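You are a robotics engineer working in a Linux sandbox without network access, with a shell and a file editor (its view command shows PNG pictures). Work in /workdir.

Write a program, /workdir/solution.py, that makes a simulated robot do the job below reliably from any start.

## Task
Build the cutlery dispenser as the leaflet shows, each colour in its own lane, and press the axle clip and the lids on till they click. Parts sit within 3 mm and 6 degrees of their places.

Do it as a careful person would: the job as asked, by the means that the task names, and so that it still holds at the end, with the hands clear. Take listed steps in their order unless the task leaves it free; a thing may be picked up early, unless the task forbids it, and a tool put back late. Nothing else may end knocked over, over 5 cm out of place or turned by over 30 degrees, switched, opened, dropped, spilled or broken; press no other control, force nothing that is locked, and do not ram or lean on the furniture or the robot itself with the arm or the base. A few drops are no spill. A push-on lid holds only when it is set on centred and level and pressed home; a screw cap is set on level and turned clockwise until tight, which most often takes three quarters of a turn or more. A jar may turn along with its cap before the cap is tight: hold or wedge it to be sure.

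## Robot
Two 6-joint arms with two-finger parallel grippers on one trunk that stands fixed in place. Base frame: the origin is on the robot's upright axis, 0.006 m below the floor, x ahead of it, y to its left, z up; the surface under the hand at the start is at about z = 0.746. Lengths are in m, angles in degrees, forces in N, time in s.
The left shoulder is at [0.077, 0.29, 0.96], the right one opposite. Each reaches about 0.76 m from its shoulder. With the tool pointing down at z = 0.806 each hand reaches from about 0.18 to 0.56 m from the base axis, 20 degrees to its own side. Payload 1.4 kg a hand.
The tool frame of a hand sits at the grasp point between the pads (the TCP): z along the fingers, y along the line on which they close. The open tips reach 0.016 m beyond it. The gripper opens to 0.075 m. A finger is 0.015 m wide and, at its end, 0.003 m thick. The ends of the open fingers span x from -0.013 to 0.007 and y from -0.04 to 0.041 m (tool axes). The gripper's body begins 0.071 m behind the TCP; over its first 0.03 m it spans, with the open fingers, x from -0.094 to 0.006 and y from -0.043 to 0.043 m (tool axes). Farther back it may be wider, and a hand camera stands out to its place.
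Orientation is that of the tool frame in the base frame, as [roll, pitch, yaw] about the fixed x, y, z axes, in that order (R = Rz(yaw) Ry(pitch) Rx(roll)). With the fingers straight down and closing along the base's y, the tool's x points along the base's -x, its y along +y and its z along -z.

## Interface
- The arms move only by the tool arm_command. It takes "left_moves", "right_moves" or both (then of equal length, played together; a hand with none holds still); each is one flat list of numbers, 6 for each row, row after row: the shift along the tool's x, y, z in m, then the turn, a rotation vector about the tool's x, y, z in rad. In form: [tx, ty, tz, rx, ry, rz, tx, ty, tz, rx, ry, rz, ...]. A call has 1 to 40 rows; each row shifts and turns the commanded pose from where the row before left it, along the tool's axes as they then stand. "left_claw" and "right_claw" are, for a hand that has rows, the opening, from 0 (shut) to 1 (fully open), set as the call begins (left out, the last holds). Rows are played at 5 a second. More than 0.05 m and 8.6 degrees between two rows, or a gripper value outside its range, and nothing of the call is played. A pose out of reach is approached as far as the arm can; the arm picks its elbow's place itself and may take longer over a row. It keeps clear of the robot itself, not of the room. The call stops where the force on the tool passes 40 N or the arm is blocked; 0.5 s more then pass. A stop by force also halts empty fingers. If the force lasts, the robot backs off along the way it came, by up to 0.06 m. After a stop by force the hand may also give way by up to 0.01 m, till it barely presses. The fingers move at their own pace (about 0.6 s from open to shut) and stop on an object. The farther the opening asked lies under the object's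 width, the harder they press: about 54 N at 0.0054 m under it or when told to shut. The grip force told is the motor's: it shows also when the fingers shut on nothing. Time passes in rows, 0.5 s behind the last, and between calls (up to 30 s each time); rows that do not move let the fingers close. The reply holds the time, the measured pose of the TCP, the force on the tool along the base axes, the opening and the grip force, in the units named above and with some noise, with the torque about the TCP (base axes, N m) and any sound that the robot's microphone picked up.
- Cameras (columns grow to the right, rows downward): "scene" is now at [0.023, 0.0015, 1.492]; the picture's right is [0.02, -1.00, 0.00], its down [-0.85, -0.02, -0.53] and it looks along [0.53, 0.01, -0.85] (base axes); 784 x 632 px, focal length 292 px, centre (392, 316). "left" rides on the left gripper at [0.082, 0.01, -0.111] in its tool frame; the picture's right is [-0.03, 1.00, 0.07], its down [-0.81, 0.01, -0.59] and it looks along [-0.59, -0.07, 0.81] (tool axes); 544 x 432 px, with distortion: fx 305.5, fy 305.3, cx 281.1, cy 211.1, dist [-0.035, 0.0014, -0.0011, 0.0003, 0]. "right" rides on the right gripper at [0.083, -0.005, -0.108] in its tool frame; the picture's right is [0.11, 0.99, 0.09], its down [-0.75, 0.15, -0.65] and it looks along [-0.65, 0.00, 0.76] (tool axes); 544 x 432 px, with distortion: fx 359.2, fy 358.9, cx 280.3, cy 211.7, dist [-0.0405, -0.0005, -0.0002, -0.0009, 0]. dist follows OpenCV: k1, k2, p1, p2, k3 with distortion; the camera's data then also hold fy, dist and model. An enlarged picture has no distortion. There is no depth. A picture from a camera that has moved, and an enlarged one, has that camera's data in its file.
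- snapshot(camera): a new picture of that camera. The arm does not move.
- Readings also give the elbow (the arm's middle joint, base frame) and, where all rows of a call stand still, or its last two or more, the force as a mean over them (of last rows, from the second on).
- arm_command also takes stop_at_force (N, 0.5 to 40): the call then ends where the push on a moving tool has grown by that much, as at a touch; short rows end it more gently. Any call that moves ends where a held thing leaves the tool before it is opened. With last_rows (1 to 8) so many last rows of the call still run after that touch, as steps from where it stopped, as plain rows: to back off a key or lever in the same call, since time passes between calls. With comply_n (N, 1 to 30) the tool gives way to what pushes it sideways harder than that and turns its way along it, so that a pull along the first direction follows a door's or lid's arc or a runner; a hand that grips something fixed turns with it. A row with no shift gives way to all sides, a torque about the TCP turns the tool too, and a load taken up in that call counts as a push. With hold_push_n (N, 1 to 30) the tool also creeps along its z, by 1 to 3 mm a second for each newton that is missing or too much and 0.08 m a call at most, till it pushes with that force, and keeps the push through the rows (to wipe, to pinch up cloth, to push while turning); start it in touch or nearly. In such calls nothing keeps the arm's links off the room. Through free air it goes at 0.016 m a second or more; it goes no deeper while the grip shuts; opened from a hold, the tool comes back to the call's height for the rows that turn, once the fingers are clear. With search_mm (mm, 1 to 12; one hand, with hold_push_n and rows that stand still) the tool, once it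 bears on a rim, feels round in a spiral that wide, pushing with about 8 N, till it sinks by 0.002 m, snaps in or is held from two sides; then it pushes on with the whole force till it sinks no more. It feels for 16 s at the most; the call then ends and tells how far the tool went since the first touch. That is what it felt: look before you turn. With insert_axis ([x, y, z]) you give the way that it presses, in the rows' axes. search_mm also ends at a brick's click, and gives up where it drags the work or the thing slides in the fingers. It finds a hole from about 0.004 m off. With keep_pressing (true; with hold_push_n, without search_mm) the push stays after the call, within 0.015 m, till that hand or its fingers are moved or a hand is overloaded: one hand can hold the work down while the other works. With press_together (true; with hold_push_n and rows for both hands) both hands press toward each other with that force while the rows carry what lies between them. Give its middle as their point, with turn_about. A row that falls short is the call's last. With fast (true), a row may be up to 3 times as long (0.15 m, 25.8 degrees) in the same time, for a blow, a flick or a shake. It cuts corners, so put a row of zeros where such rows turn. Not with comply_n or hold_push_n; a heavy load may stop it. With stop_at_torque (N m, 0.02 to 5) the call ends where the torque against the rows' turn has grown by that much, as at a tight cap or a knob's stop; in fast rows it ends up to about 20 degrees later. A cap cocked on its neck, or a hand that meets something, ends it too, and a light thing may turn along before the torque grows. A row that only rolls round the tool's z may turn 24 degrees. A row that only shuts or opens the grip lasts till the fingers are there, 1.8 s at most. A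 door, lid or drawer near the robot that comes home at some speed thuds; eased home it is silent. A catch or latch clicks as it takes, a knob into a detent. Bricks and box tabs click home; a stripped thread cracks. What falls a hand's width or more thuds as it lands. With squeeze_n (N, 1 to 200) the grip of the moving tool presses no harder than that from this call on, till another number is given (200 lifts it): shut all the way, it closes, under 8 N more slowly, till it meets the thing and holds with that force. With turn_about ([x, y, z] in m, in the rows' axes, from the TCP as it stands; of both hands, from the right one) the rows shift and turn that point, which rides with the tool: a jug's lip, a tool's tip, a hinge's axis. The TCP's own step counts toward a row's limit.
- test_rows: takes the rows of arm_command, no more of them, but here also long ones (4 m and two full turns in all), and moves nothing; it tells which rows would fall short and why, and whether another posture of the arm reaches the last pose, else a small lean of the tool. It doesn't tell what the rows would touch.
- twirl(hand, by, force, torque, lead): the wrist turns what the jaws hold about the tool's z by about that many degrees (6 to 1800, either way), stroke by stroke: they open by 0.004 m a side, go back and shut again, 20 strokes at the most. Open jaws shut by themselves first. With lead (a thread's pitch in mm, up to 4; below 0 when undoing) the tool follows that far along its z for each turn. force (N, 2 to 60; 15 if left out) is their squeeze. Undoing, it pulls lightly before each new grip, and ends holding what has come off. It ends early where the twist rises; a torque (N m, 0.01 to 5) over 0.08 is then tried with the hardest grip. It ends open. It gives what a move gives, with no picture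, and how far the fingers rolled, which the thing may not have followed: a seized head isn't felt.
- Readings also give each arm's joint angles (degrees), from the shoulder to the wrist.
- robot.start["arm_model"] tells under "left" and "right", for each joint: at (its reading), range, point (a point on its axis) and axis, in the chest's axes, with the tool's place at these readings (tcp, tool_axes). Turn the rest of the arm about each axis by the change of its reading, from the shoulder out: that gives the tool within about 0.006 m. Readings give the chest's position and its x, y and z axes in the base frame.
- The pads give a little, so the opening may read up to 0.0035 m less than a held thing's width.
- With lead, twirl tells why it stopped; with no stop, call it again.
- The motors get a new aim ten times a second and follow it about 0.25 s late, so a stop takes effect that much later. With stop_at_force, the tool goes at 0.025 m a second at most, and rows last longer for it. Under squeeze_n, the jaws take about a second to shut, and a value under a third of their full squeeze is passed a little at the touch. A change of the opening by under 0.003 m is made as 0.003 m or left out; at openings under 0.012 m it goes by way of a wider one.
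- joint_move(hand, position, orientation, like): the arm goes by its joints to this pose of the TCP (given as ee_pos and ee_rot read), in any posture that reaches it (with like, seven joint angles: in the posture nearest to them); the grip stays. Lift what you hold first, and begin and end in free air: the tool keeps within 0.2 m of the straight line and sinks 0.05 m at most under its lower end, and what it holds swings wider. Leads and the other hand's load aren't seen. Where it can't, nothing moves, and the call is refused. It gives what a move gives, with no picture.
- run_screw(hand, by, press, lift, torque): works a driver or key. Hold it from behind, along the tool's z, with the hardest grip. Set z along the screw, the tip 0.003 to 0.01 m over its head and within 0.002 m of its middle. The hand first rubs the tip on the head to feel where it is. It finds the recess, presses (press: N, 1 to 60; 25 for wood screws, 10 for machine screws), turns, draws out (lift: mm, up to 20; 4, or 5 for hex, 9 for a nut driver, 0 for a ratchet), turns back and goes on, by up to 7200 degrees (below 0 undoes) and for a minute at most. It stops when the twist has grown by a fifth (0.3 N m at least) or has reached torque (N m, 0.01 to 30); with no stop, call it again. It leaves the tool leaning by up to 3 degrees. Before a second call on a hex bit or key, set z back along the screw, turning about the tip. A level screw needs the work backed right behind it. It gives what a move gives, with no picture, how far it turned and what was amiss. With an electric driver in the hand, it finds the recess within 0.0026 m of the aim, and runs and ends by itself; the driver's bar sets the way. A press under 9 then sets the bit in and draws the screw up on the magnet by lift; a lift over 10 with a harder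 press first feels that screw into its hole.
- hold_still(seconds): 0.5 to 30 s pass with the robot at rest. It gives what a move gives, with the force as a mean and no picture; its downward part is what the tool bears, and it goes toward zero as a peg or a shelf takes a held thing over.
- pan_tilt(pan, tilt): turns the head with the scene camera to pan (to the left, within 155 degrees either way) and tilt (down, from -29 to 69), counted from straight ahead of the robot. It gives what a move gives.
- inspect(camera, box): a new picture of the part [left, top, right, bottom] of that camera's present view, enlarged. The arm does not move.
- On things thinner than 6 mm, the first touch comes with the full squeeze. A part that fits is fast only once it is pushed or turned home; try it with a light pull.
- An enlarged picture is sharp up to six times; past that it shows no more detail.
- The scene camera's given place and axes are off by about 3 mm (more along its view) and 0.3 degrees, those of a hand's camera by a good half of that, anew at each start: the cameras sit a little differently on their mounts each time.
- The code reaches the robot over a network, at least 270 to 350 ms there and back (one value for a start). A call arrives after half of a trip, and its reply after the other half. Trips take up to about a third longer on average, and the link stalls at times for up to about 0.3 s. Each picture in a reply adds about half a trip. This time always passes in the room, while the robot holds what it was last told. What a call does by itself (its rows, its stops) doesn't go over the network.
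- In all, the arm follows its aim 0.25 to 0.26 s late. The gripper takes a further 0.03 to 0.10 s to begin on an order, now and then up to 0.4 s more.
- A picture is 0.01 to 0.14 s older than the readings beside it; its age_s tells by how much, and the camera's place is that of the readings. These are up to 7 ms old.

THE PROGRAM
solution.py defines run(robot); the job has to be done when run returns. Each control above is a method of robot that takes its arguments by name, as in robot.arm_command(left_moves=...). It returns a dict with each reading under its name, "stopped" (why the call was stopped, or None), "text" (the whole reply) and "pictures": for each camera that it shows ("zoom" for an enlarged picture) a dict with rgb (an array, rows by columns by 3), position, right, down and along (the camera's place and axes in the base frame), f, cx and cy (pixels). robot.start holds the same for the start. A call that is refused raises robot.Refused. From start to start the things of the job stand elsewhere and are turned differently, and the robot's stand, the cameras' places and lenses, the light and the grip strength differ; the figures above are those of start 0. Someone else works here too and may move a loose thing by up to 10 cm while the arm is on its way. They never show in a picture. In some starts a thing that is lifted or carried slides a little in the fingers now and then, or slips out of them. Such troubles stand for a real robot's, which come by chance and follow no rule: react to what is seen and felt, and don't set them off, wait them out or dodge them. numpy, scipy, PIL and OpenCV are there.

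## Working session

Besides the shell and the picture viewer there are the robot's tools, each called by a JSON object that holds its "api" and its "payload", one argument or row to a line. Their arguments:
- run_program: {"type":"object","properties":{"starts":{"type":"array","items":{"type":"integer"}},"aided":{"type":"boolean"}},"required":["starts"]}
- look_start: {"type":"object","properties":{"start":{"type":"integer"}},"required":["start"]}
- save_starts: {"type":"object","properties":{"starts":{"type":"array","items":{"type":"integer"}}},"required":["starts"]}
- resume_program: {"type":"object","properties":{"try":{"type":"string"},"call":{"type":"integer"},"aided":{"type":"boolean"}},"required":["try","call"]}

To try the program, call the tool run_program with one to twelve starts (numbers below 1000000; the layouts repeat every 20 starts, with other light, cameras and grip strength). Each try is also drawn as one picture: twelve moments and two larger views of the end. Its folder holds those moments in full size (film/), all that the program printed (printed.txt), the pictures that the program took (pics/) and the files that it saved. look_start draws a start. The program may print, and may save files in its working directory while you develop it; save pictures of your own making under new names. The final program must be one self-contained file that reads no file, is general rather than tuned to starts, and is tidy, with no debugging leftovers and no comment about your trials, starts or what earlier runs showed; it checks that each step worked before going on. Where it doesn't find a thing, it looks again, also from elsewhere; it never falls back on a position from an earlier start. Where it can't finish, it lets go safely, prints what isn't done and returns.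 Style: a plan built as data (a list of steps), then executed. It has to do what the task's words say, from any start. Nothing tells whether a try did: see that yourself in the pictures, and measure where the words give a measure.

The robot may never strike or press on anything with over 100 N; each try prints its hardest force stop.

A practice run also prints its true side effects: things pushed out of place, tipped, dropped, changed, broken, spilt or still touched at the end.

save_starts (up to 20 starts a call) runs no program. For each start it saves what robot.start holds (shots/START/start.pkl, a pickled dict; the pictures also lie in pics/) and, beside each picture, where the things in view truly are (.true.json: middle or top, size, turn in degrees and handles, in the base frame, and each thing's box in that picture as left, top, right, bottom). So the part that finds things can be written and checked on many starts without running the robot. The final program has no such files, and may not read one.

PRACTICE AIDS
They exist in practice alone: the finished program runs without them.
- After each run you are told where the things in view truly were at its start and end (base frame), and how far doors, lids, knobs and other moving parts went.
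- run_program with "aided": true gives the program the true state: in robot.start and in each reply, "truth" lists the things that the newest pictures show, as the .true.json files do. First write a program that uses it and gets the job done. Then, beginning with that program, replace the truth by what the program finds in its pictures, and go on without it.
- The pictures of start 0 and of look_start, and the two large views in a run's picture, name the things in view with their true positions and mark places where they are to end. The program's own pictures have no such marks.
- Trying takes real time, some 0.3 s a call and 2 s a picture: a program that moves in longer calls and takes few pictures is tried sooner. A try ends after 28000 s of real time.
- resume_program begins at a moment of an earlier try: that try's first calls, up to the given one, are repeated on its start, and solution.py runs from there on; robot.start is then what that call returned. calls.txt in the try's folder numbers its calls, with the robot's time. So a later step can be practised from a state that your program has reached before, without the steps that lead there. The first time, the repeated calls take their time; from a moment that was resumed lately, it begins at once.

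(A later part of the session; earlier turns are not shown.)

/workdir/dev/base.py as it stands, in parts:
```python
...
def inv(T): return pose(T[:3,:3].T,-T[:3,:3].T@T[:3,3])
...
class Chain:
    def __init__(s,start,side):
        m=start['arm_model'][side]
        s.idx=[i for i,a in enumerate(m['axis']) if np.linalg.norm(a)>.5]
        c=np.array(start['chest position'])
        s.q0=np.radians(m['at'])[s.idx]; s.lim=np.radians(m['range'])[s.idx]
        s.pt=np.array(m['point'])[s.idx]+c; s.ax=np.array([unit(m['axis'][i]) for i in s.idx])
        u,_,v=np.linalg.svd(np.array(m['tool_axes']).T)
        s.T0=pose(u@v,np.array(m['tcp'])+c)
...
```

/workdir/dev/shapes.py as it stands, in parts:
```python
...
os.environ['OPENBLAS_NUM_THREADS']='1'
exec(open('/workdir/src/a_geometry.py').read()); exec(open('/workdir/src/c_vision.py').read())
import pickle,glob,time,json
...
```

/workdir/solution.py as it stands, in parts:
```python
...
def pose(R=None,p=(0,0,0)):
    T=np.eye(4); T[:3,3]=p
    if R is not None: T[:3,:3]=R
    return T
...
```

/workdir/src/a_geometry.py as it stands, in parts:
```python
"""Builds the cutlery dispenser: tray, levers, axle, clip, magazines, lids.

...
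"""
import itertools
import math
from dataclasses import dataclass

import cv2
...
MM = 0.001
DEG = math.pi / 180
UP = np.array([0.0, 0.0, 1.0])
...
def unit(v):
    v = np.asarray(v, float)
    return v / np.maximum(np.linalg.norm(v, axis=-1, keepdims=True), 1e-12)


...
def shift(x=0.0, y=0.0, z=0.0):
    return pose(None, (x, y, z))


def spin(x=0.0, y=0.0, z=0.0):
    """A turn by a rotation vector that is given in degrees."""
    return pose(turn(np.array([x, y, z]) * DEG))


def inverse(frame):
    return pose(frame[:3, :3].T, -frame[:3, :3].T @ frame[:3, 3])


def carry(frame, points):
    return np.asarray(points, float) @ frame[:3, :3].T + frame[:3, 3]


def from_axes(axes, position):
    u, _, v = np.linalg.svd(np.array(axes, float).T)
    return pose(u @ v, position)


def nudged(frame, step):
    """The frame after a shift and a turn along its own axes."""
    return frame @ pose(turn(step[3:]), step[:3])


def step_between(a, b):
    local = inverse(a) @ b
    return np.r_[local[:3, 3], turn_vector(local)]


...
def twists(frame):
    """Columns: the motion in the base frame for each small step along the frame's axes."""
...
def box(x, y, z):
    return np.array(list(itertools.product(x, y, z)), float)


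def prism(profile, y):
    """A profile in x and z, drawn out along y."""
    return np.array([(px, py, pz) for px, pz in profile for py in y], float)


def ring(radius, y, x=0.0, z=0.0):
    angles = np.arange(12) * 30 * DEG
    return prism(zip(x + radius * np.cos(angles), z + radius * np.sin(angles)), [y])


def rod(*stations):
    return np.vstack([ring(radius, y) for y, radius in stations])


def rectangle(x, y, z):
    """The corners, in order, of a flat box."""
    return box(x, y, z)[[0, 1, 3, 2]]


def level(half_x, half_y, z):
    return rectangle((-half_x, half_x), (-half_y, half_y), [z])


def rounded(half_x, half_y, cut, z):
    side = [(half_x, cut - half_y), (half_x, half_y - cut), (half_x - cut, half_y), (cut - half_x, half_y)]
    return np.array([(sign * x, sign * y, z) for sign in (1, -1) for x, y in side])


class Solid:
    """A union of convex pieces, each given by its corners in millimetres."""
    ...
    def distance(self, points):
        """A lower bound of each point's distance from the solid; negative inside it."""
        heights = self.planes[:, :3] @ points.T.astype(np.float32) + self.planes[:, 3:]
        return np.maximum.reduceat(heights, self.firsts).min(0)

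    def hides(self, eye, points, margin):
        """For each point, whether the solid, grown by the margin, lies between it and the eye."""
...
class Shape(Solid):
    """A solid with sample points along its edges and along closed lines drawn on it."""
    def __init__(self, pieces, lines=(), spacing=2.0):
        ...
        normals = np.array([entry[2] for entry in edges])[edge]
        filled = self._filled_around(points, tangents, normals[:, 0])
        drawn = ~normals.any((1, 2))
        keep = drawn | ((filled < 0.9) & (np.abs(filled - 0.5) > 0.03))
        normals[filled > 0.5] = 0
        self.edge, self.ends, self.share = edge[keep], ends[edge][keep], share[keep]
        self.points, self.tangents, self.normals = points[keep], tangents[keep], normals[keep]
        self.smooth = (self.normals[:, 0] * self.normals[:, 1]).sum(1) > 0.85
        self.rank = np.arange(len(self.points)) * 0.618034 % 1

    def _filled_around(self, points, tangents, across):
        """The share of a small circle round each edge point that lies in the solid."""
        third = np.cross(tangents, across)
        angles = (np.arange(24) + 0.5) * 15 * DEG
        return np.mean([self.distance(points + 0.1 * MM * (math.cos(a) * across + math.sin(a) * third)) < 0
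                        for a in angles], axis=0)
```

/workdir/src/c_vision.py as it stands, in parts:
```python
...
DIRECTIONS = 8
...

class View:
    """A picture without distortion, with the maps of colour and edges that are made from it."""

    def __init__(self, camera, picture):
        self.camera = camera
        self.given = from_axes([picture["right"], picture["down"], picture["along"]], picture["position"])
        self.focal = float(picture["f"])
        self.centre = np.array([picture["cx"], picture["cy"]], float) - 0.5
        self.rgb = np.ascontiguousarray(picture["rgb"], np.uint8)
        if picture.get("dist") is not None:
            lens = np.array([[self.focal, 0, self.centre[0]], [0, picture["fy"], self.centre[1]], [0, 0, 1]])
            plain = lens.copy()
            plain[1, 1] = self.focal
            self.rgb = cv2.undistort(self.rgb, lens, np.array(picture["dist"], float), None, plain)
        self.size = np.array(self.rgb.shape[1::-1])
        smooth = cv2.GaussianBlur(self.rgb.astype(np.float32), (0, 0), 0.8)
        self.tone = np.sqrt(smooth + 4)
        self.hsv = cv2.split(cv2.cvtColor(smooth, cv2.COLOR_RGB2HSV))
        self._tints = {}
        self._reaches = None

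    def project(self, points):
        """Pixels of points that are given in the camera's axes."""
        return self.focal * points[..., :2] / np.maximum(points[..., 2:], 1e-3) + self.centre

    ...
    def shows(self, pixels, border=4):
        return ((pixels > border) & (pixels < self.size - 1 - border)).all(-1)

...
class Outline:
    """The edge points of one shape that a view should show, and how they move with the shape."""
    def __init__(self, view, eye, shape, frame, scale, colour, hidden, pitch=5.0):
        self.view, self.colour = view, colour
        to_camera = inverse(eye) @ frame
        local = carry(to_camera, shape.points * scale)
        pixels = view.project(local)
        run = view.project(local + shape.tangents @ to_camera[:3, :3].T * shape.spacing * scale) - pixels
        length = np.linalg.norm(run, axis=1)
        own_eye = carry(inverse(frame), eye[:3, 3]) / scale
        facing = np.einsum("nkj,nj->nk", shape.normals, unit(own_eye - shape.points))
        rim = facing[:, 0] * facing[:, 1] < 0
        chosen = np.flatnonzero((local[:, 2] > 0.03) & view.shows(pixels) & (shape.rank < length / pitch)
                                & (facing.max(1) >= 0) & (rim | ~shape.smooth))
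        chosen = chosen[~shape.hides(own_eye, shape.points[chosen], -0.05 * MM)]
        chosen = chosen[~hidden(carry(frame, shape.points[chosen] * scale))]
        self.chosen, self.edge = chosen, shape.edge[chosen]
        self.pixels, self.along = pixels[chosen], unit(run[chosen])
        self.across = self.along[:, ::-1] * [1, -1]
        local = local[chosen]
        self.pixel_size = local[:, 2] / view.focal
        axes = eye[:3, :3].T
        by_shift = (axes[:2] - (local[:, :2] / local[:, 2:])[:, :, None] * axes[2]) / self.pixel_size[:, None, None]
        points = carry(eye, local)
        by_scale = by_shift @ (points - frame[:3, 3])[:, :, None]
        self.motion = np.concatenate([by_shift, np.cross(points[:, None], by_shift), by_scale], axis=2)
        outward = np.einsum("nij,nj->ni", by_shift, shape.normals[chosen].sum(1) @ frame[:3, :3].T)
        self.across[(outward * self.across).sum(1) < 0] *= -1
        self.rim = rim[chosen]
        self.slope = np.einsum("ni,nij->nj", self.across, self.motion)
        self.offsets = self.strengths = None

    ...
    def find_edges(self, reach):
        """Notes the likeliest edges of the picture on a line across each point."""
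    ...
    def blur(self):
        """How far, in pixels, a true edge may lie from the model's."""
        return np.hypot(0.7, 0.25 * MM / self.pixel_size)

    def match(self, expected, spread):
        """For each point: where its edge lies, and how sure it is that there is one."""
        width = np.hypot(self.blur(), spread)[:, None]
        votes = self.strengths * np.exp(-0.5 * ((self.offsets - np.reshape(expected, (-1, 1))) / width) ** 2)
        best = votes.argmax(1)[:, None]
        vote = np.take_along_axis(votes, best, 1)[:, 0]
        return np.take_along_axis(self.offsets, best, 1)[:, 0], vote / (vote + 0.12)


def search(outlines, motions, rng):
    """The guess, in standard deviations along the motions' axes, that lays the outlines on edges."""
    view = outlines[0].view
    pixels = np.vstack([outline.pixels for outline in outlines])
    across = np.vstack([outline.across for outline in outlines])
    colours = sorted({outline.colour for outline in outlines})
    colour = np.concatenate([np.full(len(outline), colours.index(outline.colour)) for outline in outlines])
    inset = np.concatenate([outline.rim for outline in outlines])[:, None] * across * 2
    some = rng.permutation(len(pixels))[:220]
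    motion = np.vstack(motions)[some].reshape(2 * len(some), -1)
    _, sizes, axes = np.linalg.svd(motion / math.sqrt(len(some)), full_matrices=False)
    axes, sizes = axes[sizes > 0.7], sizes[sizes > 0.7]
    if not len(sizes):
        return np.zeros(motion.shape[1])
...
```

```bash
cd /workdir && python3 - <<'E'
s=open('src/a_geometry.py').read()
s=s.replace("import itertools\nimport math\nfrom dataclasses import dataclass\n","import functools\nimport itertools\nimport math\nfrom dataclasses import dataclass\n")
s=s.replace('''        self.rank = np.arange(len(self.points)) * 0.618034 % 1
''','''        self.rank = np.arange(len(self.points)) * 0.618034 % 1
        self.probes = np.vstack([self.points[self.rank < spacing / 9], np.unique(np.vstack(self.pieces), axis=0)])

    def clearance(self, other, frames, enough):
        """How far another shape keeps off, up to enough, at each of these frames in this one's axes."""
        room = np.full(len(frames), enough)
        near = self.distance(frames[:, :3, :3] @ other.middle + frames[:, :3, 3]) < 1.1 * other.radius + enough
        if near.any():
            for solid, probes, moves in ((self, other.probes, frames[near]),
                                         (other, self.probes, np.linalg.inv(frames[near]))):
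                points = probes @ moves[:, :3, :3].transpose(0, 2, 1) + moves[:, None, :3, 3]
                distances = solid.distance(points.reshape(-1, 3)).reshape(len(moves), -1)
                room[near] = np.minimum(room[near], distances.min(1))
        return room
''')
open('src/a_geometry.py','w').write(s)
E
cat > src/b_models.py <<'E'


# ---------------------------------------------------------------- the kit
# Millimetres at the kit's nominal size. The stand's x runs to its back, from the lever slots' rear wall.

COLOURS = ("green", "orange", "blue")
LANES = (66.1, 0.0, -66.1)
FRONT, SIDE, DECK, TOP = -33.6, 105.0, 56.0, 77.7
BORE_X, BORE_Z = -9.55, 65.0
POCKET_FRONT, POCKET_BACK = 14.9, 192.5
TRAY_X, TRAY_Z = -65.7, 7.2
MAGAZINE_HEIGHT, LID_HEIGHT, LID_SKIRT, CLIP_HEIGHT, AXLE_LENGTH = 109.4, 15.1, 9.6, 42.0, 227.5


def lane_label(lane):
    """The coloured frame on the stand's front that tells a lane's colour."""
    return rectangle([FRONT], (lane - 23.3, lane + 23.3), (30.7, 53.9))


def stand_shape():
    def between_lanes(half):
        borders = [-SIDE] + [lane + sign * half for lane in LANES[::-1] for sign in (-1, 1)] + [SIDE]
        return zip(borders[::2], borders[1::2])

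    wide, walls, rim = (-SIDE, SIDE), (DECK, TOP), (TRAY_Z, 12.2)
    boss = [(0, DECK), (0, TOP), (-17.2, TOP), (FRONT, 64.7), (FRONT, DECK)]
    pieces = [box((FRONT, 198), wide, (0, DECK)), box((0, POCKET_FRONT), wide, walls),
              box((POCKET_BACK, 198), wide, walls), box((-25.4, 6.5), (SIDE, 124), (39.4, 55.1)),
              box((-101.5, FRONT), wide, (0, TRAY_Z)), box((-101.5, -97.8), wide, rim),
              box((-97.8, FRONT), (97, SIDE), rim), box((-97.8, FRONT), (-97, -SIDE), rim)]
    pieces += [box((POCKET_FRONT, POCKET_BACK), y, walls) for y in between_lanes(22.8)]
    pieces += [prism(boss, y) for y in between_lanes(20.6)]
    pieces += [box((FRONT, -18.9), (lane - 20.6, lane + 20.6), (DECK, 64.5)) for lane in LANES]
    return Shape(pieces, [lane_label(lane) for lane in LANES] + [ring(3.4, y, BORE_X, BORE_Z) for y in wide])


def lever_shape():
    wide = (-20, 20)
    hub = prism(rounded(8.7, 8.7, 3.2, 0)[:, :2], wide)
    return Shape([hub, box((-37.3, -8), wide, (0.2, 6.6)), box((-42.5, -37.3), wide, (0.2, 25))], spacing=1)


def magazine_shape():
    body = np.vstack([level(85.4, 19.6, 0), level(87.7, 21.9, 3), level(87.7, 21.9, MAGAZINE_HEIGHT)])
    windows = [rectangle((-49.7, 49.7), [y], (31.5, 88.1)) for y in (-21.9, 21.9)]
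    return Shape([body], [level(86, 20.2, MAGAZINE_HEIGHT)] + windows)


SHAPES = {
    "stand": stand_shape(),
    "lever": lever_shape(),
    "magazine": magazine_shape(),
    "lid": Shape([box((-90.7, 90.7), (-24.8, 24.8), (0, LID_HEIGHT))], spacing=1.5),
    "tray": Shape([np.vstack([rounded(27.9, 94.1, 3.3, 0), rounded(28.9, 95.1, 3.3, 22)])], spacing=1.5),
    "axle": Shape([rod((-16, 8.7), (0, 8.7)), rod((0, 3), (211, 3)), rod((211, 2), (220, 2)),
                   rod((220, 3), (223.5, 3), (AXLE_LENGTH, 1.2))], spacing=1),
    "clip": Shape([np.vstack([level(10.9, 1, 0), level(10.9, 2.9, 16), level(10.9, 2.9, CLIP_HEIGHT)])], spacing=1),
}

# How high each kind's origin lies over the table as the kit is laid out.
LAID_OUT = {"stand": 0, "lever": 17.2, "magazine": 7.8, "lid": 8.0, "tray": 8.0, "axle": 24.8, "clip": 7.9}

# The rests that stay on the boards when a part is taken.
RESTS = {
    "axle": Shape([box((-12, 12), (y - 6, y + 6), (-17, 5)) for y in (40, 182)]),
    "clip": Shape([box((-13, 13), (sign * 3.3, sign * 13), (0, 14)) for sign in (-1, 1)]),
}


@dataclass(frozen=True)
class Part:
    kind: str
    colour: str = "plain"

    def __str__(self):
        return f"{self.colour} {self.kind}" if self.colour in COLOURS else self.kind

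    @property
    def shape(self):
        return SHAPES[self.kind]


STAND, TRAY, AXLE, CLIP = Part("stand"), Part("tray"), Part("axle"), Part("clip", "red")


# ---------------------------------------------------------------- the robot's body

SIDES = ("left", "right")
JOINTS = [0, 1, 3, 4, 5, 6]
FULL_OPENING = 0.075
FINGER_SECTIONS = (  # z, x from and to, inner and outer face
    (16, -4, 5.6, 0, 2.8), (7.1, -13.6, 5.9, 0.1, 4.2), (-10.5, -28.7, 5.9, 0.8, 7.5), (-64.4, -78.4, 6.7, 4.5, 28.9))


def other(side):
    return SIDES[1 - SIDES.index(side)]


def finger_shape(sign):
    sections = [box((x0, x1), (sign * inner, sign * outer), [z]) for z, x0, x1, inner, outer in FINGER_SECTIONS]
    return Shape([np.vstack(pair) for pair in zip(sections, sections[1:])], spacing=1)


FINGERS = {sign: finger_shape(sign) for sign in (1, -1)}
PALM = Shape([box((-94, 8), (-52, 52), (-103, -62)), box((-76, -12), (-32, 32), (-200, -103)),
              prism([(-12, -108), (-12, -140), (85, -135), (85, -112)], (-12, 12))], spacing=6)
CAMERA_CASE = Shape([box((-15, 15), (-14, 14), (-30, -1))], spacing=6)
LIMBS = {  # by joint, from that joint's point in the home posture
    1: Shape([box((-40, 40), (-48, 48), (-40, 305))], spacing=9),
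    2: Shape([box((-40, 280), (-42, 42), (20, 98))], spacing=9),
    3: Shape([box((-35, 100), (-36, 36), (-108, 35))], spacing=9),
}


def hand_at(position, yaw=0.0, tilt=0.0):
    """A tool frame with the fingers down, tilted outward and then turned about the upright."""
    return shift(*position) @ spin(z=yaw) @ spin(y=180 - tilt)


class Chain:
    """An arm's geometry: a swivel, three parallel hinges, a side hinge and a roll."""

    HOME = np.radians([0, 0, 90, 90, 90, 0])
    STRAIGHT_ELBOW = 20 * DEG

    def __init__(self, model, chest):
        self.limits = np.radians(model["range"])[JOINTS]
        self.limits[2, 0] = self.STRAIGHT_ELBOW
        self.axes = unit(np.array(model["axis"])[JOINTS])
        self.points = np.array(model["point"])[JOINTS] + chest
        homing = self.links(2 * self.HOME - np.radians(model["at"])[JOINTS])
        self.axes, self.points = self._hinges(homing)
        self.home_tool = homing[-1] @ from_axes(model["tool_axes"], np.add(model["tcp"], chest))

    def _hinges(self, links):
        return (np.einsum("nij,nj->ni", links[:, :3, :3], self.axes),
                np.einsum("nij,nj->ni", links[:, :3, :3], self.points) + links[:, :3, 3])

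    def links(self, angles):
        """How each link has moved from the home posture, for one posture or many."""
        vectors = (angles - self.HOME)[..., None] * self.axes
        moves = np.tile(np.eye(4), vectors.shape[:-1] + (1, 1))
        moves[..., :3, :3] = Rotation.from_rotvec(vectors.reshape(-1, 3)).as_matrix().reshape(vectors.shape + (3,))
        moves[..., :3, 3] = self.points - np.einsum("...nij,nj->...ni", moves[..., :3, :3], self.points)
        for joint in range(1, 6):
            moves[..., joint, :, :] = moves[..., joint - 1, :, :] @ moves[..., joint, :, :]
        return moves

    def tool(self, angles):
        return self.links(angles)[..., -1, :, :] @ self.home_tool

    def screws(self, angles):
        """Columns: the tool's motion in the base frame for each joint."""
        axes, points = self._hinges(self.links(angles))
        return np.vstack([np.cross(points, axes).T, axes.T])

    def solve(self, frames):
        """The posture for one tool frame or many; not a number where it is too far."""
        def lean(vector):
            return math.atan2(vector[0], vector[2])

        swivel, shoulder, elbow, wrist, knuckle, _ = self.points
        upper, fore, drop = elbow - shoulder, wrist - elbow, wrist[2] - knuckle[2]
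        moves = frames @ inverse(self.home_tool)
        centre = moves[..., :3, :3] @ (wrist - drop * UP) + moves[..., :3, 3] - swivel
        bearing = np.arctan2(centre[..., 1], centre[..., 0])
        rest = Rotation.from_rotvec(-bearing[..., None] * UP).as_matrix() @ moves[..., :3, :3]
        pitch = np.arctan2(rest[..., 0, 2], rest[..., 2, 2])
        out = np.hypot(centre[..., 0], centre[..., 1]) + drop * np.sin(pitch) - (shoulder - swivel)[0]
        high = centre[..., 2] + drop * np.cos(pitch) - (shoulder - swivel)[2]
        a, b = np.linalg.norm(upper), np.linalg.norm(fore)
        cosine = (out ** 2 + high ** 2 - a * a - b * b) / (2 * a * b)
        bend = np.arccos(np.where(np.abs(cosine) < 1, cosine, np.nan))
        lift = np.arctan2(out, high) - np.arctan2(b * np.sin(bend), a + b * cosine) - lean(upper)
        bend = bend + lean(upper) - lean(fore)
        turns = np.stack([bearing, lift, bend, pitch - lift - bend, -np.arcsin(np.clip(rest[..., 1, 2], -1, 1)),
                          np.arctan2(rest[..., 1, 0], rest[..., 1, 1])], axis=-1)
        return self.HOME + turns * np.sign(self.axes.sum(1))

    def slack(self, angles):
        """How many degrees each posture keeps from the joints' limits."""
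        room = np.minimum(angles - self.limits[:, 0], self.limits[:, 1] - angles).min(-1) / DEG
        return np.nan_to_num(room, nan=-90.0)
E
cat > dev/lib.py <<'E'
import os,glob,pickle,time,json,sys
os.environ['OPENBLAS_NUM_THREADS']='1'
for _f in sorted(glob.glob('/workdir/src/*.py')): exec(compile(open(_f).read(),_f,'exec'))
np.set_printoptions(precision=2,suppress=True,linewidth=170)
exec(open('/workdir/dev/common.py').read())
E
cat > dev/common.py <<'E'
def truth_frames(tr):
    if isinstance(tr,list): tr={t['name']:t for t in tr}
    B={}
    s=np.mean([tr['dispenser stand']['size'][1]/.3,tr['dispenser stand']['size'][0]/.229]) if 'dispenser stand' in tr else 1
    for n,t in tr.items():
        c=np.array(t['centre']); w=n.split(); y=t['yaw']+90; col=w[0] if w[0] in HUES else 'plain'
        y2=(y+90)%180-90
        if w[-1]=='stand': k,T='stand',shift(*c)@spin(z=y)@shift(*(-s*MM*np.array([48.3,9.5,39.5])))
        elif w[-1]=='lever': k,T='lever',shift(*c)@spin(z=y)@shift(*(-s*MM*np.array([-17,0,8])))
        elif w[-1]=='axle': k,T='axle',shift(*c)@spin(z=(t['yaw']+90)%180-90)@shift(0,-s*.1057,0)
        elif w[-1] in('magazine','lid','tray','clip'): k,T=w[-1],shift(*c)@spin(z=y2)@shift(z=-t['size'][2]/2)
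        else: continue
        B[Part(k,'red' if k=='clip' else col)]=T
    return B,s
def draw(view,outs,z=1):
    im=(255*(view.rgb[...,::-1]/255.)**.7).astype('uint8'); im=cv2.resize(im,None,fx=z,fy=z,interpolation=cv2.INTER_CUBIC)
    for o in outs:
        if not len(o): continue
        w=o.match(0,0)[1] if o.offsets is not None else np.ones(len(o))
        for u,k in zip(o.pixels,w): cv2.circle(im,tuple(np.rint(((u+.5)*z-.5)*8).astype(int).tolist()),8,(0,255,255) if k>.5 else (255,0,255),-1,cv2.LINE_AA,3)
    return im
E
cd dev; cat > r1.py <<'E'
from lib import *
def load(i):
    r=pickle.load(open(f'../shots/{i}/start.pkl','rb')); t=json.load(open(glob.glob(f'../shots/{i}/pics/*scene*.true.json')[0]))
    return r,t
if __name__=='__main__':
  for i in range(20):
    r,t=load(i)
    if i==0: print(type(t), list(t)[:5] if isinstance(t,dict) else t[0], {k:v for k,v in r['pictures']['left'].items() if k!='rgb'})
    B,s=truth_frames(t['things'] if isinstance(t,dict) else t); ch={sd:Chain(r['arm_model'][sd],r['chest position']) for sd in SIDES}
    if i==0:
        for sd in SIDES:
            q=np.radians([20,30,60,40,70,50]); print((ch[sd].solve(ch[sd].tool(q))-q)/DEG)
    S=shift(.015)@B[STAND]
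    def least(sd,p,up,yaw=0):
        for t in range(0,95,5):
            if all(ch[sd].slack(ch[sd].solve(S@hand_at(np.array(p)*MM*s+[0,0,u],yaw,t)))>6 for u in(0,up)): return '%2d'%t
        return '--'
    print('%2d'%i,'lid',' '.join(least('left',(30,l,172),.02)+'/'+least('right',(30,l,172),.02) for l in LANES),' mag',' '.join(least('left',(35,l,155),.04) for l in LANES),
      ' mid',' '.join(least('left',(90,l,155),.04) for l in LANES),' lever',least('left',(-50,-66,80),.04),' clip',least('left',(-10,110,100),.03),least('right',(-15,110,95),.025),least('right',(-10,105,95),.025,90),' tray',least('right',(-93,0,28),.04,90))
E
python3 r1.py
```

```text
<class 'dict'> ['time_s', 'things'] {'position': array([0.22, 0.14, 1.1 ]), 'right': array([ 0.04,  1.  , -0.07]), 'down': array([0.81, 0.01, 0.58]), 'along': array([ 0.58, -0.09, -0.81]), 'f': 305.5, 'cx': 281.1, 'cy': 211.1, 'fy': 305.3, 'dist': array([-0.04,  0.  , -0.  ,  0.  ,  0.  ]), 'model': 'radial', 'age_s': 0.039}
[ 0.01  0.   -0.01  0.    0.    0.01]
[ 0.    0.   -0.01  0.01  0.01  0.  ]
 0 lid 40/45 50/35 60/25  mag 40 50 65  mid 55 65 75  lever 40  clip 20 35 45  tray  0
 1 lid 40/55 45/45 60/40  mag 40 50 60  mid 50 60 75  lever 35  clip 20 50 60  tray  5
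 2 lid 25/45 40/35 55/30  mag 25 40 55  mid 40 50 65  lever 30  clip  5 35 45  tray  0
 3 lid 30/45 40/30 50/20  mag 30 40 50  mid 40 50 65  lever 25  clip 10 40 40  tray  0
 4 lid 45/55 55/45 65/35  mag 50 55 65  mid 60 70 80  lever 45  clip 30 55 60  tray 10
 5 lid 30/55 40/40 55/30  mag 35 45 55  mid 45 55 65  lever 30  clip 10 50 55  tray  0
 6 lid 25/55 35/45 45/35  mag 25 35 50  mid 40 50 60  lever 25  clip  5 50 60  tray  5
 7 lid 35/45 40/30 45/20  mag 35 40 50  mid 45 50 60  lever 25  clip 20 45 35  tray  0
 8 lid 30/50 40/35 50/25  mag 35 40 50  mid 45 50 60  lever 25  clip 15 45 45  tray  0
 9 lid 30/75 35/55 40/40  mag 30 35 40  mid 45 50 55  lever 15  clip 15 80 60  tray 15
10 lid 35/70 40/55 50/40  mag 35 40 50  mid 50 55 60  lever 25  clip 20 70 65  tray 15
11 lid 25/50 30/35 40/25  mag 25 35 40  mid 40 45 55  lever 20  clip 10 45 45  tray  0
12 lid 15/50 30/40 45/35  mag 20 30 45  mid 30 40 55  lever 20  clip  0 40 55  tray  0
13 lid 35/70 40/55 50/45  mag 35 40 50  mid 50 55 65  lever 25  clip 15 70 70  tray 20
14 lid 45/25 55/15 70/10  mag 45 55 70  mid 55 70 90  lever 45  clip 20 15 15  tray  0
15 lid 45/50 60/40 75/35  mag 50 60 75  mid 60 70 --  lever 55  clip 25 40 60  tray  0
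16 lid 35/55 45/40 55/30  mag 40 45 55  mid 50 55 65  lever 30  clip 20 50 50  tray  5
17 lid 35/55 45/45 60/35  mag 35 45 60  mid 45 55 70  lever 35  clip 10 50 60  tray  0
18 lid 35/50 45/35 55/25  mag 35 45 55  mid 50 55 65  lever 30  clip 15 45 45  tray  0
19 lid 25/50 35/35 45/25  mag 30 35 45  mid 40 50 60  lever 20  clip 10 45 45  tray  0
```

```bash
cd /workdir && cat >> src/c_vision.py <<'E'


def scan(view, eye, part, lying, scale, guesses, tint, rng):
    """The likeliest few places (x, y, heading) of a part that lies as that frame does, moved about."""
    shape = part.shape
    above = carry(inverse(lying), lying[:3, 3] + [-0.4, 0, 1])
    open_edges = np.flatnonzero(shape.normals.any((1, 2)) & ~shape.hides(above, shape.points, -0.05 * MM)
                                & (~shape.smooth | ((shape.normals @ unit(above)).prod(1) < 0)))
    some = open_edges[np.linspace(0, len(open_edges) - 1, 70).astype(int)]
    upright = lying[:3, :3].T
    points = shape.points[some] * scale @ upright + lying[2, 3] * UP
    ends = np.c_[np.vstack([points, points + shape.tangents[some] @ upright * MM]), np.ones(2 * len(some))]
    normals = shape.normals[some] @ upright
    reaches, near_tint = view.reaches(), cv2.dilate(tint, np.ones((3, 3), np.uint8))
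    middle_of_tint = cv2.erode(tint, np.ones((5, 5), np.uint8)) * (part.colour != "plain")

    def cost(places, slack):
        frames = np.tile(np.eye(4), (len(places), 1, 1))
        frames[:, :3, :3] = Rotation.from_rotvec(places[:, 2:] * UP).as_matrix()
        frames[:, :2, 3] = places[:, :2]
        local = ends.astype(np.float32) @ (inverse(eye) @ frames)[:, :3].transpose(0, 2, 1).astype(np.float32)
        pixels, ahead = np.split(view.project(local), 2, axis=1)
        run = ahead - pixels
        facing = np.rint(np.arctan2(-run[..., 0], run[..., 1]) / math.pi * DIRECTIONS).astype(int) % DIRECTIONS
        toward = np.einsum("gi,gij->gj", eye[:3, 3] - lying[2, 3] * UP - frames[:, :3, 3], frames[:, :3, :3])
        first, second = toward @ normals[:, 0].T > 0, toward @ normals[:, 1].T > 0
        column, row = np.clip(pixels + 0.5, 0, view.size - 1).astype(int).transpose(2, 0, 1)
        miss = (np.minimum(reaches[facing, row, column] / slack, 1) + 1 - near_tint[row, column]
                + (first != second) * middle_of_tint[row, column])
        miss[~view.shows(pixels)] = 1.2
        return (miss * (first | second)).sum(1) / np.maximum((first | second).sum(1), 1)

    pixel = (eye[2, 3] - lying[2, 3]) / view.focal
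    units = np.array([pixel, pixel, 1.5 * pixel / shape.radius])
    costs = np.concatenate([cost(chunk, 9) for chunk in np.array_split(guesses, 1 + len(guesses) // 3000)])
    places = guesses[np.argsort(costs)[:200]]
    for stride, kept in ((4, 200), (3, 150), (2.5, 100), (2, 70), (1.5, 50), (1, 50), (0.6, 50)):
        tries = places[:, None] + rng.normal(size=(len(places), 16, 3)) * units * stride * (np.arange(16) > 0)[:, None]
        costs = cost(tries.reshape(-1, 3), 2 + 1.5 * stride).reshape(len(places), -1)
        places = tries[np.arange(len(places)), costs.argmin(1)][np.argsort(costs.min(1))[:kept]]
    distinct = []
    for place in places:
        if all(np.abs((place - known) / units).max() > 4 for known in distinct):
            distinct.append(place)
    return [shift(x, y) @ spin(z=angle / DEG) @ lying for x, y, angle in distinct[:6]]
E
cat > src/d_world.py <<'E'


# ---------------------------------------------------------------- what is known of the scene

def spreads(millimetres, degrees):
    return np.r_[np.broadcast_to(millimetres, 3) * MM, np.broadcast_to(degrees, 3) * DEG]


class Filter:
    """Named values, each a vector or a frame, with one covariance over all of them."""

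    def __init__(self):
        self.value, self.slot = {}, {}
        self.covariance = np.zeros((0, 0))

    def reset(self, key, value, sigmas):
        if key not in self.slot:
            self.slot[key] = len(self.covariance) + np.arange(len(sigmas))
            self.covariance = np.pad(self.covariance, (0, len(sigmas)))
        self.value[key] = value
        self.covariance[self.slot[key]] = self.covariance[:, self.slot[key]] = 0
        self.loosen(key, sigmas)

    def loosen(self, key, sigmas):
        """Adds doubt: one standard deviation for each entry, or a matrix of such columns."""
        root = np.diag(sigmas) if np.ndim(sigmas) == 1 else sigmas
        self.covariance[np.ix_(self.slot[key], self.slot[key])] += root @ root.T

    def redefine(self, key, value, jacobian):
        """Makes a value a function of the present ones."""
        self.value[key] = value
        self.covariance[self.slot[key]] = jacobian @ self.covariance
        self.covariance[:, self.slot[key]] = self.covariance @ jacobian.T

    def picker(self, key):
        rows = np.zeros((len(self.slot[key]), len(self.covariance)))
        rows[np.arange(len(rows)), self.slot[key]] = 1
        return rows

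    def stepped(self, values, step):
        return {key: nudged(value, step[self.slot[key]]) if value.ndim == 2 else value + step[self.slot[key]]
                for key, value in values.items()}

    def observe(self, jacobian, surprise, sigmas):
        shared = jacobian @ self.covariance
        gain = np.linalg.solve(shared @ jacobian.T + np.diag(np.square(sigmas)), shared).T
        self.value = self.stepped(self.value, gain @ surprise)
        self.covariance = self.covariance - gain @ shared


class World(Filter):
    """The frames of hands, cameras and parts. A part's frame is kept relative to what carries it."""

    DRIFT = np.array([0.13, 0.13, 0.18, 0.2, 0.16, 0.14]) * DEG
    BACKLASH = np.array([0.15, 0, 0, 0, 0.06, 0.05]) * DEG
    SAG = np.array([0, 0.5, 0.5, 2, 4, 0]) * DEG
    GOOD_MATCH = 0.5

    def __init__(self, start):
        super().__init__()
        self.rng = np.random.default_rng(0)
        self.parent = {"table": None, "scene camera": None}
        self.chain, self.angles, self.opening, self.mount, self.backlash = {}, {}, {}, {}, {}
        self.rests = {}
        self.reset("scale", np.ones(1), [0.05])
        self.reset("table", shift(z=0.742), spreads((0, 0, 8), (0.15, 0.15, 0)))
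        for side in SIDES:
            self._add_arm(side, start)

    def _add_arm(self, side, start):
        chain = self.chain[side] = Chain(start["arm_model"][side], start["chest position"])
        self.angles[side] = np.radians(start[f"{side}_joint angles"])[JOINTS]
        self.backlash[side] = np.zeros(6)
        self.reset((side, "offsets"), np.zeros(6), np.array([0.6, 0.6, 0.6, 3.5, 1.8, 3]) * DEG)
        self.reset((side, "drift"), np.zeros(6), self.DRIFT)
        self.reset((side, "sag"), self.SAG, self.SAG)
        self.reset((side, "base"), shift(*chain.points[0]), np.zeros(6))
        # The readings are about right at the fingertips, however far the wrist's angles are off.
        at_tips = np.linalg.solve(twists(shift(*chain.home_tool[:3, 3])), chain.screws(chain.HOME))
        at_tips[3:] = at_tips[:, :3] = 0
        self.redefine((side, "base"), self.value[side, "base"], -at_tips @ self.picker((side, "offsets")))
        self.loosen((side, "base"), spreads((4, 6, 3), (0.25, 0.3, 0)))
        self.read_arm(side, start)
        self.mount[side] = inverse(chain.tool(self.angles[side])) @ camera_frame(start["pictures"][side])
        self.parent[f"{side} camera"] = side
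        self.reset(f"{side} camera", self.mount[side], spreads((1.7, 1.7, 3), 0.2))

    # ---- readings

    def read_arm(self, side, reply):
        rotation = Rotation.from_euler("xyz", reply[f"{side}_ee_rot"], degrees=True).as_matrix()
        self.opening[side] = reply[f"{side}_gripper_width"]
        self._read_tool(side, pose(rotation, reply[f"{side}_ee_pos"]), np.radians(reply[f"{side}_joint angles"])[JOINTS])

    def read_view(self, view):
        if view.camera in SIDES:
            self._read_tool(view.camera, view.given @ inverse(self.mount[view.camera]), self.angles[view.camera])
        elif "scene camera" not in self.value:
            self.reset("scene camera", view.given, spreads((3, 3, 5), 0.3))

    def _read_tool(self, side, frame, angles):
        chain, key = self.chain[side], (side, "drift")
        tool = chain.tool(angles)
        weights = 1 / spreads(0.1, 0.05)
        rates = np.linalg.solve(twists(tool), chain.screws(angles)) * weights[:, None]
        angles = angles + np.linalg.solve(rates.T @ rates + np.eye(6) / (0.3 * DEG) ** 2,
                                          rates.T @ (weights * step_between(tool, frame)))
        travel, self.angles[side] = angles - self.angles[side], angles
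        self.backlash[side] = np.clip(self.backlash[side] - 0.7 * travel, -self.BACKLASH, self.BACKLASH)
        moved = np.maximum(np.abs(travel) - 0.08 * DEG, 0)
        memory = np.exp(-moved.sum() / (60 * DEG) - np.minimum(moved, self.BACKLASH) / (1.5 * DEG))
        self.redefine(key, memory * self.value[key], memory[:, None] * self.picker(key))
        self.loosen(key, self.DRIFT * np.sqrt(1 - memory ** 2))

    # ---- frames

    @property
    def scale(self):
        return self.value["scale"][0]

    @property
    def parts(self):
        return [name for name in self.parent if isinstance(name, Part)]

    def sized(self, frame):
        """A frame whose position is in the kit's nominal millimetres, in metres."""
        return pose(frame[:3, :3], frame[:3, 3] * self.scale * MM)

    def _levers(self, side, angles):
        """The lever on which the hand's weight works at each joint."""
        chain = self.chain[side]
        screws = chain.screws(angles)
        return -(screws[:3].T + np.cross(screws[3:].T, carry(chain.tool(angles), [-0.04, 0, -0.09])))[:, 2]

    def joint_errors(self, side, angles):
        return (self.value[side, "offsets"] + self.value[side, "drift"] + self.backlash[side]
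                + self.value[side, "sag"] * self._levers(side, angles))

    def footing(self, side):
        return self.value[side, "base"] @ shift(*-self.chain[side].points[0])

    def posture(self, side, tools):
        """The readings at which the tool truly is at a frame, or at each of some frames close together."""
        true = self.chain[side].solve(inverse(self.footing(side)) @ tools)
        return true - self.joint_errors(side, np.nan_to_num(true.reshape(-1, 6)[-1]) - self.value[side, "offsets"])

    def links(self, side, angles):
        errors = self.joint_errors(side, np.reshape(angles, (-1, 6))[-1])
        return self.footing(side) @ self.chain[side].links(angles + errors)

    def tool_at(self, side, angles):
        return self.links(side, angles)[..., -1, :, :] @ self.chain[side].home_tool

    def frame(self, name):
        if name in SIDES:
            return self.tool_at(name, self.angles[name])
        if isinstance(name, tuple):
            side, sign = name
            return self.frame(side) @ shift(y=sign * self.opening[side] / 2)
        return np.eye(4) if name is None else self.frame(self.parent[name]) @ self.value[name]

    def jacobian(self, name):
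        """How a frame moves in the base frame with each of the filter's entries."""
        if name is None:
            return np.zeros((6, len(self.covariance)))
        if isinstance(name, tuple):
            return self.jacobian(name[0])
        if name not in SIDES:
            return self.jacobian(self.parent[name]) + twists(self.frame(name)) @ self.picker(name)
        angles = self.angles[name]
        by_joint = twists(self.footing(name)) @ self.chain[name].screws(angles + self.joint_errors(name, angles))
        joints = (self.picker((name, "offsets")) + self.picker((name, "drift"))
                  + self._levers(name, angles)[:, None] * self.picker((name, "sag")))
        return by_joint @ joints + twists(self.value[name, "base"]) @ self.picker((name, "base"))

    def doubt(self, name, relative_to, point=(0, 0, 0)):
        """The standard deviations of a point's place and of the turn, along the other frame's axes."""
        axes = pose(self.frame(relative_to)[:3, :3], carry(self.frame(name), point))
        rates = np.linalg.solve(twists(axes), self.jacobian(name) - self.jacobian(relative_to))
        return np.sqrt(np.abs(np.diag(rates @ self.covariance @ rates.T)))

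    def place(self, part, frame, sigmas):
        self.parent[part] = "table"
        self.reset(part, inverse(self.frame("table")) @ frame, np.zeros(6))
        self.unsettle(part, sigmas)

    def unsettle(self, part, sigmas, axes=None):
        """Adds doubt along and about some axes; if none are given, upright ones through the part's middle."""
        frame = self.frame(part)
        axes = shift(*carry(frame, part.shape.middle * self.scale)) if axes is None else axes
        self.loosen(part, np.linalg.solve(twists(frame), twists(axes)) * sigmas)

    def attach(self, part, carrier):
        frame = self.frame(part)
        self.redefine(part, inverse(self.frame(carrier)) @ frame,
                      np.linalg.solve(twists(frame), self.jacobian(part) - self.jacobian(carrier)))
        self.parent[part] = carrier

    def forget(self, part):
        self.parent.pop(part, None)

    def held(self, side):
        return next((part for part in self.parts if self.parent[part] == side), None)

    # ---- solids

    def enlarged(self, frames):
        return frames * [self.scale, self.scale, self.scale, 1]

    def arm_solids(self, side, angles=None, opening=None):
        """The arm's shapes by name, each with its frame in one posture or its frames in many."""
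        chain = self.chain[side]
        links = self.links(side, self.angles[side] if angles is None else angles)
        tool = links[..., -1, :, :] @ chain.home_tool
        half = (self.opening[side] if opening is None else opening) / 2
        solids = {(side, sign): (shape, tool @ shift(y=sign * half)) for sign, shape in FINGERS.items()}
        solids[side, "palm"] = PALM, tool
        solids[f"{side} camera"] = CAMERA_CASE, tool @ self.mount[side]
        for joint, shape in LIMBS.items():
            solids[side, "limb", joint] = shape, links[..., joint, :, :] @ shift(*chain.points[joint])
        return solids

    def solids(self):
        parts = {part: (part.shape, self.enlarged(self.frame(part))) for part in self.parts}
        return {**parts, **self.arm_solids("left"), **self.arm_solids("right")}

    # ---- pictures

    def outline(self, view, name, solids):
        camera = f"{view.camera} camera"
        eye = self.frame(camera)

        def hidden(points):
            covered = np.zeros(len(points), bool)
            for key, (shape, frame) in solids.items():
                if key not in (name, camera) and key != (view.camera, "palm") and len(points):
                    margin = -0.4 if isinstance(key, Part) else 1.0 if shape in FINGERS.values() else 4.0
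                    back = np.linalg.inv(frame)
                    covered |= shape.hides(carry(back, eye[:3, 3]), carry(back, points), margin * MM)
            if view.camera in SIDES:
                back = inverse(solids[view.camera, "palm"][1])
                covered |= RAIL.hides(carry(back, eye[:3, 3]), carry(back, points), 0)
            return covered

        if isinstance(name, Part):
            return Outline(view, eye, name.shape, self.frame(name), self.scale, name.colour, hidden)
        return Outline(view, eye, FINGERS[name[1]], self.frame(name), 1.0, "plain", hidden)

    def _sightings(self, view, names):
        """For each thing that shows: its outline, and how it moves and grows before the camera."""
        solids, by_eye = self.solids(), self.jacobian(f"{view.camera} camera")
        outlines = {name: self.outline(view, name, solids) for name in names}
        return {name: (outline, np.vstack([self.jacobian(name) - by_eye, self.picker("scale") * isinstance(name, Part)]))
                for name, outline in outlines.items() if len(outline) >= 12}

    def fit(self, view, names, keep=True):
        """Lays these things' models on a picture. Returns, for each that shows, how well it matches."""
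        before, size = self.value, len(self.covariance)
        seen = self._sightings(view, names)
        if not seen:
            return {}
        variances, axes = np.linalg.eigh(self.covariance)
        root = axes * np.sqrt(np.abs(variances))
        step = root @ search([outline for outline, _ in seen.values()],
                             [outline.motion @ (rates @ root) for outline, rates in seen.values()], self.rng)
        scores = {}
        for widths in ((4, 3), (2.5, 1.5), (1, 0.5)):
            self.value, centre = self.stepped(before, step), step
            seen = self._sightings(view, names)
            for outline, _ in seen.values():
                outline.find_edges(int(4 + 2 * widths[0]))
            for width in widths:
                information, pull, scores = np.zeros((size, size)), np.zeros(size), {}
                for name, (outline, rates) in seen.items():
                    weight, drag, scores[name] = outline.evidence(rates @ (step - centre), width)
                    if scores[name] > 0.35:
                        information += rates.T @ weight @ rates
                        pull += rates.T @ drag
                narrowed = np.linalg.solve(np.eye(size) + self.covariance @ information, self.covariance)
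                step = narrowed @ (pull + information @ centre)
        self.value = before
        if keep and scores and max(scores.values()) > self.GOOD_MATCH:
            self.value, self.covariance = self.stepped(before, step), (narrowed + narrowed.T) / 2
        return scores

    def on_table(self, view, pixels, height):
        """Where the rays through these pixels pass that height."""
        eye = self.frame(f"{view.camera} camera")
        rays = view.rays(pixels) @ eye[:3, :3].T
        return eye[:3, 3] + rays * (height - eye[2, 3]) / np.minimum(rays[:, 2:], -1e-3)

    def unclaimed_tint(self, view, part):
        """The part's colour in the picture, less what other known parts account for."""
        tint = view.tint(part.colour).copy()
        to_camera = inverse(self.frame(f"{view.camera} camera"))
        for known in self.parts:
            if known != part and known.colour == part.colour and known != STAND:
                corners = view.project(carry(to_camera @ self.frame(known), known.shape.corners * self.scale))
                hull = cv2.convexHull(np.rint(corners).astype(np.int32))
                cv2.polylines(cv2.fillConvexPoly(tint, hull, 0), [hull], True, 0, 3)
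        return tint

    def spot(self, view, part, lying, turned):
        """Seeks a part all over the table. Returns the best match and its frame."""
        tint = self.unclaimed_tint(view, part)
        middle = carry(lying, part.shape.middle * self.scale)
        spots = self.on_table(view, np.argwhere(tint > 0.6)[:, ::-1], middle[2])[:, :2]
        spots = spots[((spots > WORK_AREA.min(0)[:2]) & (spots < WORK_AREA.max(0)[:2])).all(1)]
        if len(spots) < 20:
            return 0.0, None
        count = int(turned * (600 if part.colour == "plain" else 80))
        angles = self.rng.uniform(-turned, turned, count) * DEG
        origins = self.rng.choice(spots, count) - Rotation.from_rotvec(angles[:, None] * UP).apply(middle)[:, :2]
        best = 0.0, None
        for frame in scan(view, self.frame(f"{view.camera} camera"), part, lying, self.scale,
                          np.c_[origins, angles], tint, self.rng):
            self.place(part, frame, FOUND)
            best = max(best, (self.fit(view, [part], keep=False).get(part, 0), frame), key=lambda entry: entry[0])
        self.forget(part)
        return best


WORK_AREA = box((0.24, 0.76), (-0.62, 0.62), (0.73, 0.86))
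FOUND = spreads((3, 3, 0.8), (0.4, 0.4, 3))
E
python3 - <<'E'
s=open('src/c_vision.py').read()
s=s.replace('''class View:''','''def camera_frame(picture):
    return from_axes([picture["right"], picture["down"], picture["along"]], picture["position"])


class View:''').replace('''self.given = from_axes([picture["right"], picture["down"], picture["along"]], picture["position"])''','self.given = camera_frame(picture)')
s=s.replace('''        points = carry(eye, local)
''','''        points = self.points = carry(eye, local)
''')
s=s.replace('''vote / (vote + 0.12)
''','''vote / (vote + 0.12)

    def evidence(self, motion, spread):
        """What the edges tell of the shape's motion and growth: information, its pull, and the match."""
        offsets, sureness = self.match(self.slope @ motion, spread)
        weighted = self.slope.T * (0.3 * sureness / (self.blur() ** 2 + spread ** 2))
        information = weighted @ self.slope
        # However many points agree, model and lens leave some doubt about the whole.
        middle = self.points.mean(0)
        floor = math.hypot(0.12 * MM, 0.25 * np.median(self.pixel_size))
        extent = np.linalg.norm(self.points - middle, axis=1).mean()
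        root = np.diag([1.0] * 6 + [1.5 * floor / extent])
        root[:6, :6] = twists(shift(*middle)) * np.repeat([floor, floor / extent], 3)
        softening = np.linalg.inv(np.eye(7) + information @ root @ root.T)
        return softening @ information, softening @ weighted @ offsets, sureness.mean()
''')
open('src/c_vision.py','w').write(s)
s=open('src/b_models.py').read()
s=s.replace("CAMERA_CASE =","RAIL = Solid([box((-94, 9), (-75, 75), (-100, -58))])\nCAMERA_CASE =")
open('src/b_models.py','w').write(s)
E
cat > dev/e5.py <<'E'
def run(robot):
    for s,sg in (('left',1),('right',-1)):
        r=robot.joint_move(hand=s,position=[.22,sg*.52,1.0],orientation=[180,0,180]); print(r['clock'],r['stopped'],r[s+'_ee_pos'])
    r=robot.pan_tilt(pan=0,tilt=55)
    p=robot.snapshot(camera='scene'); tr=p['truth']; v=View('scene',p['pictures']['scene'])
    def zoom(P,m=0):
        u=v.project(carry(inverse(v.given),P)); b=np.r_[np.maximum(u.min(0)-m,0),np.minimum(u.max(0)+m,v.size)]
        return robot.inspect(camera='scene',box=[float(x) for x in b])['pictures']['zoom']
    out=dict(start=dict(robot.start),r=r,truth=tr,wide=zoom(WORK_AREA),zooms={})
    B,s=truth_frames(tr)
    for p,T in B.items(): out['zooms'][str(p)]=zoom(carry(T,p.shape.bounds*s),8)
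    pickle.dump(out,open('z.pkl','wb'))
E
(cat src/*.py; echo "import pickle"; cat dev/common.py dev/e5.py) > solution.py; cd dev; time python3 -c "import lib"
```

```text
real	0m0.524s
user	0m0.462s
sys	0m0.060s
```

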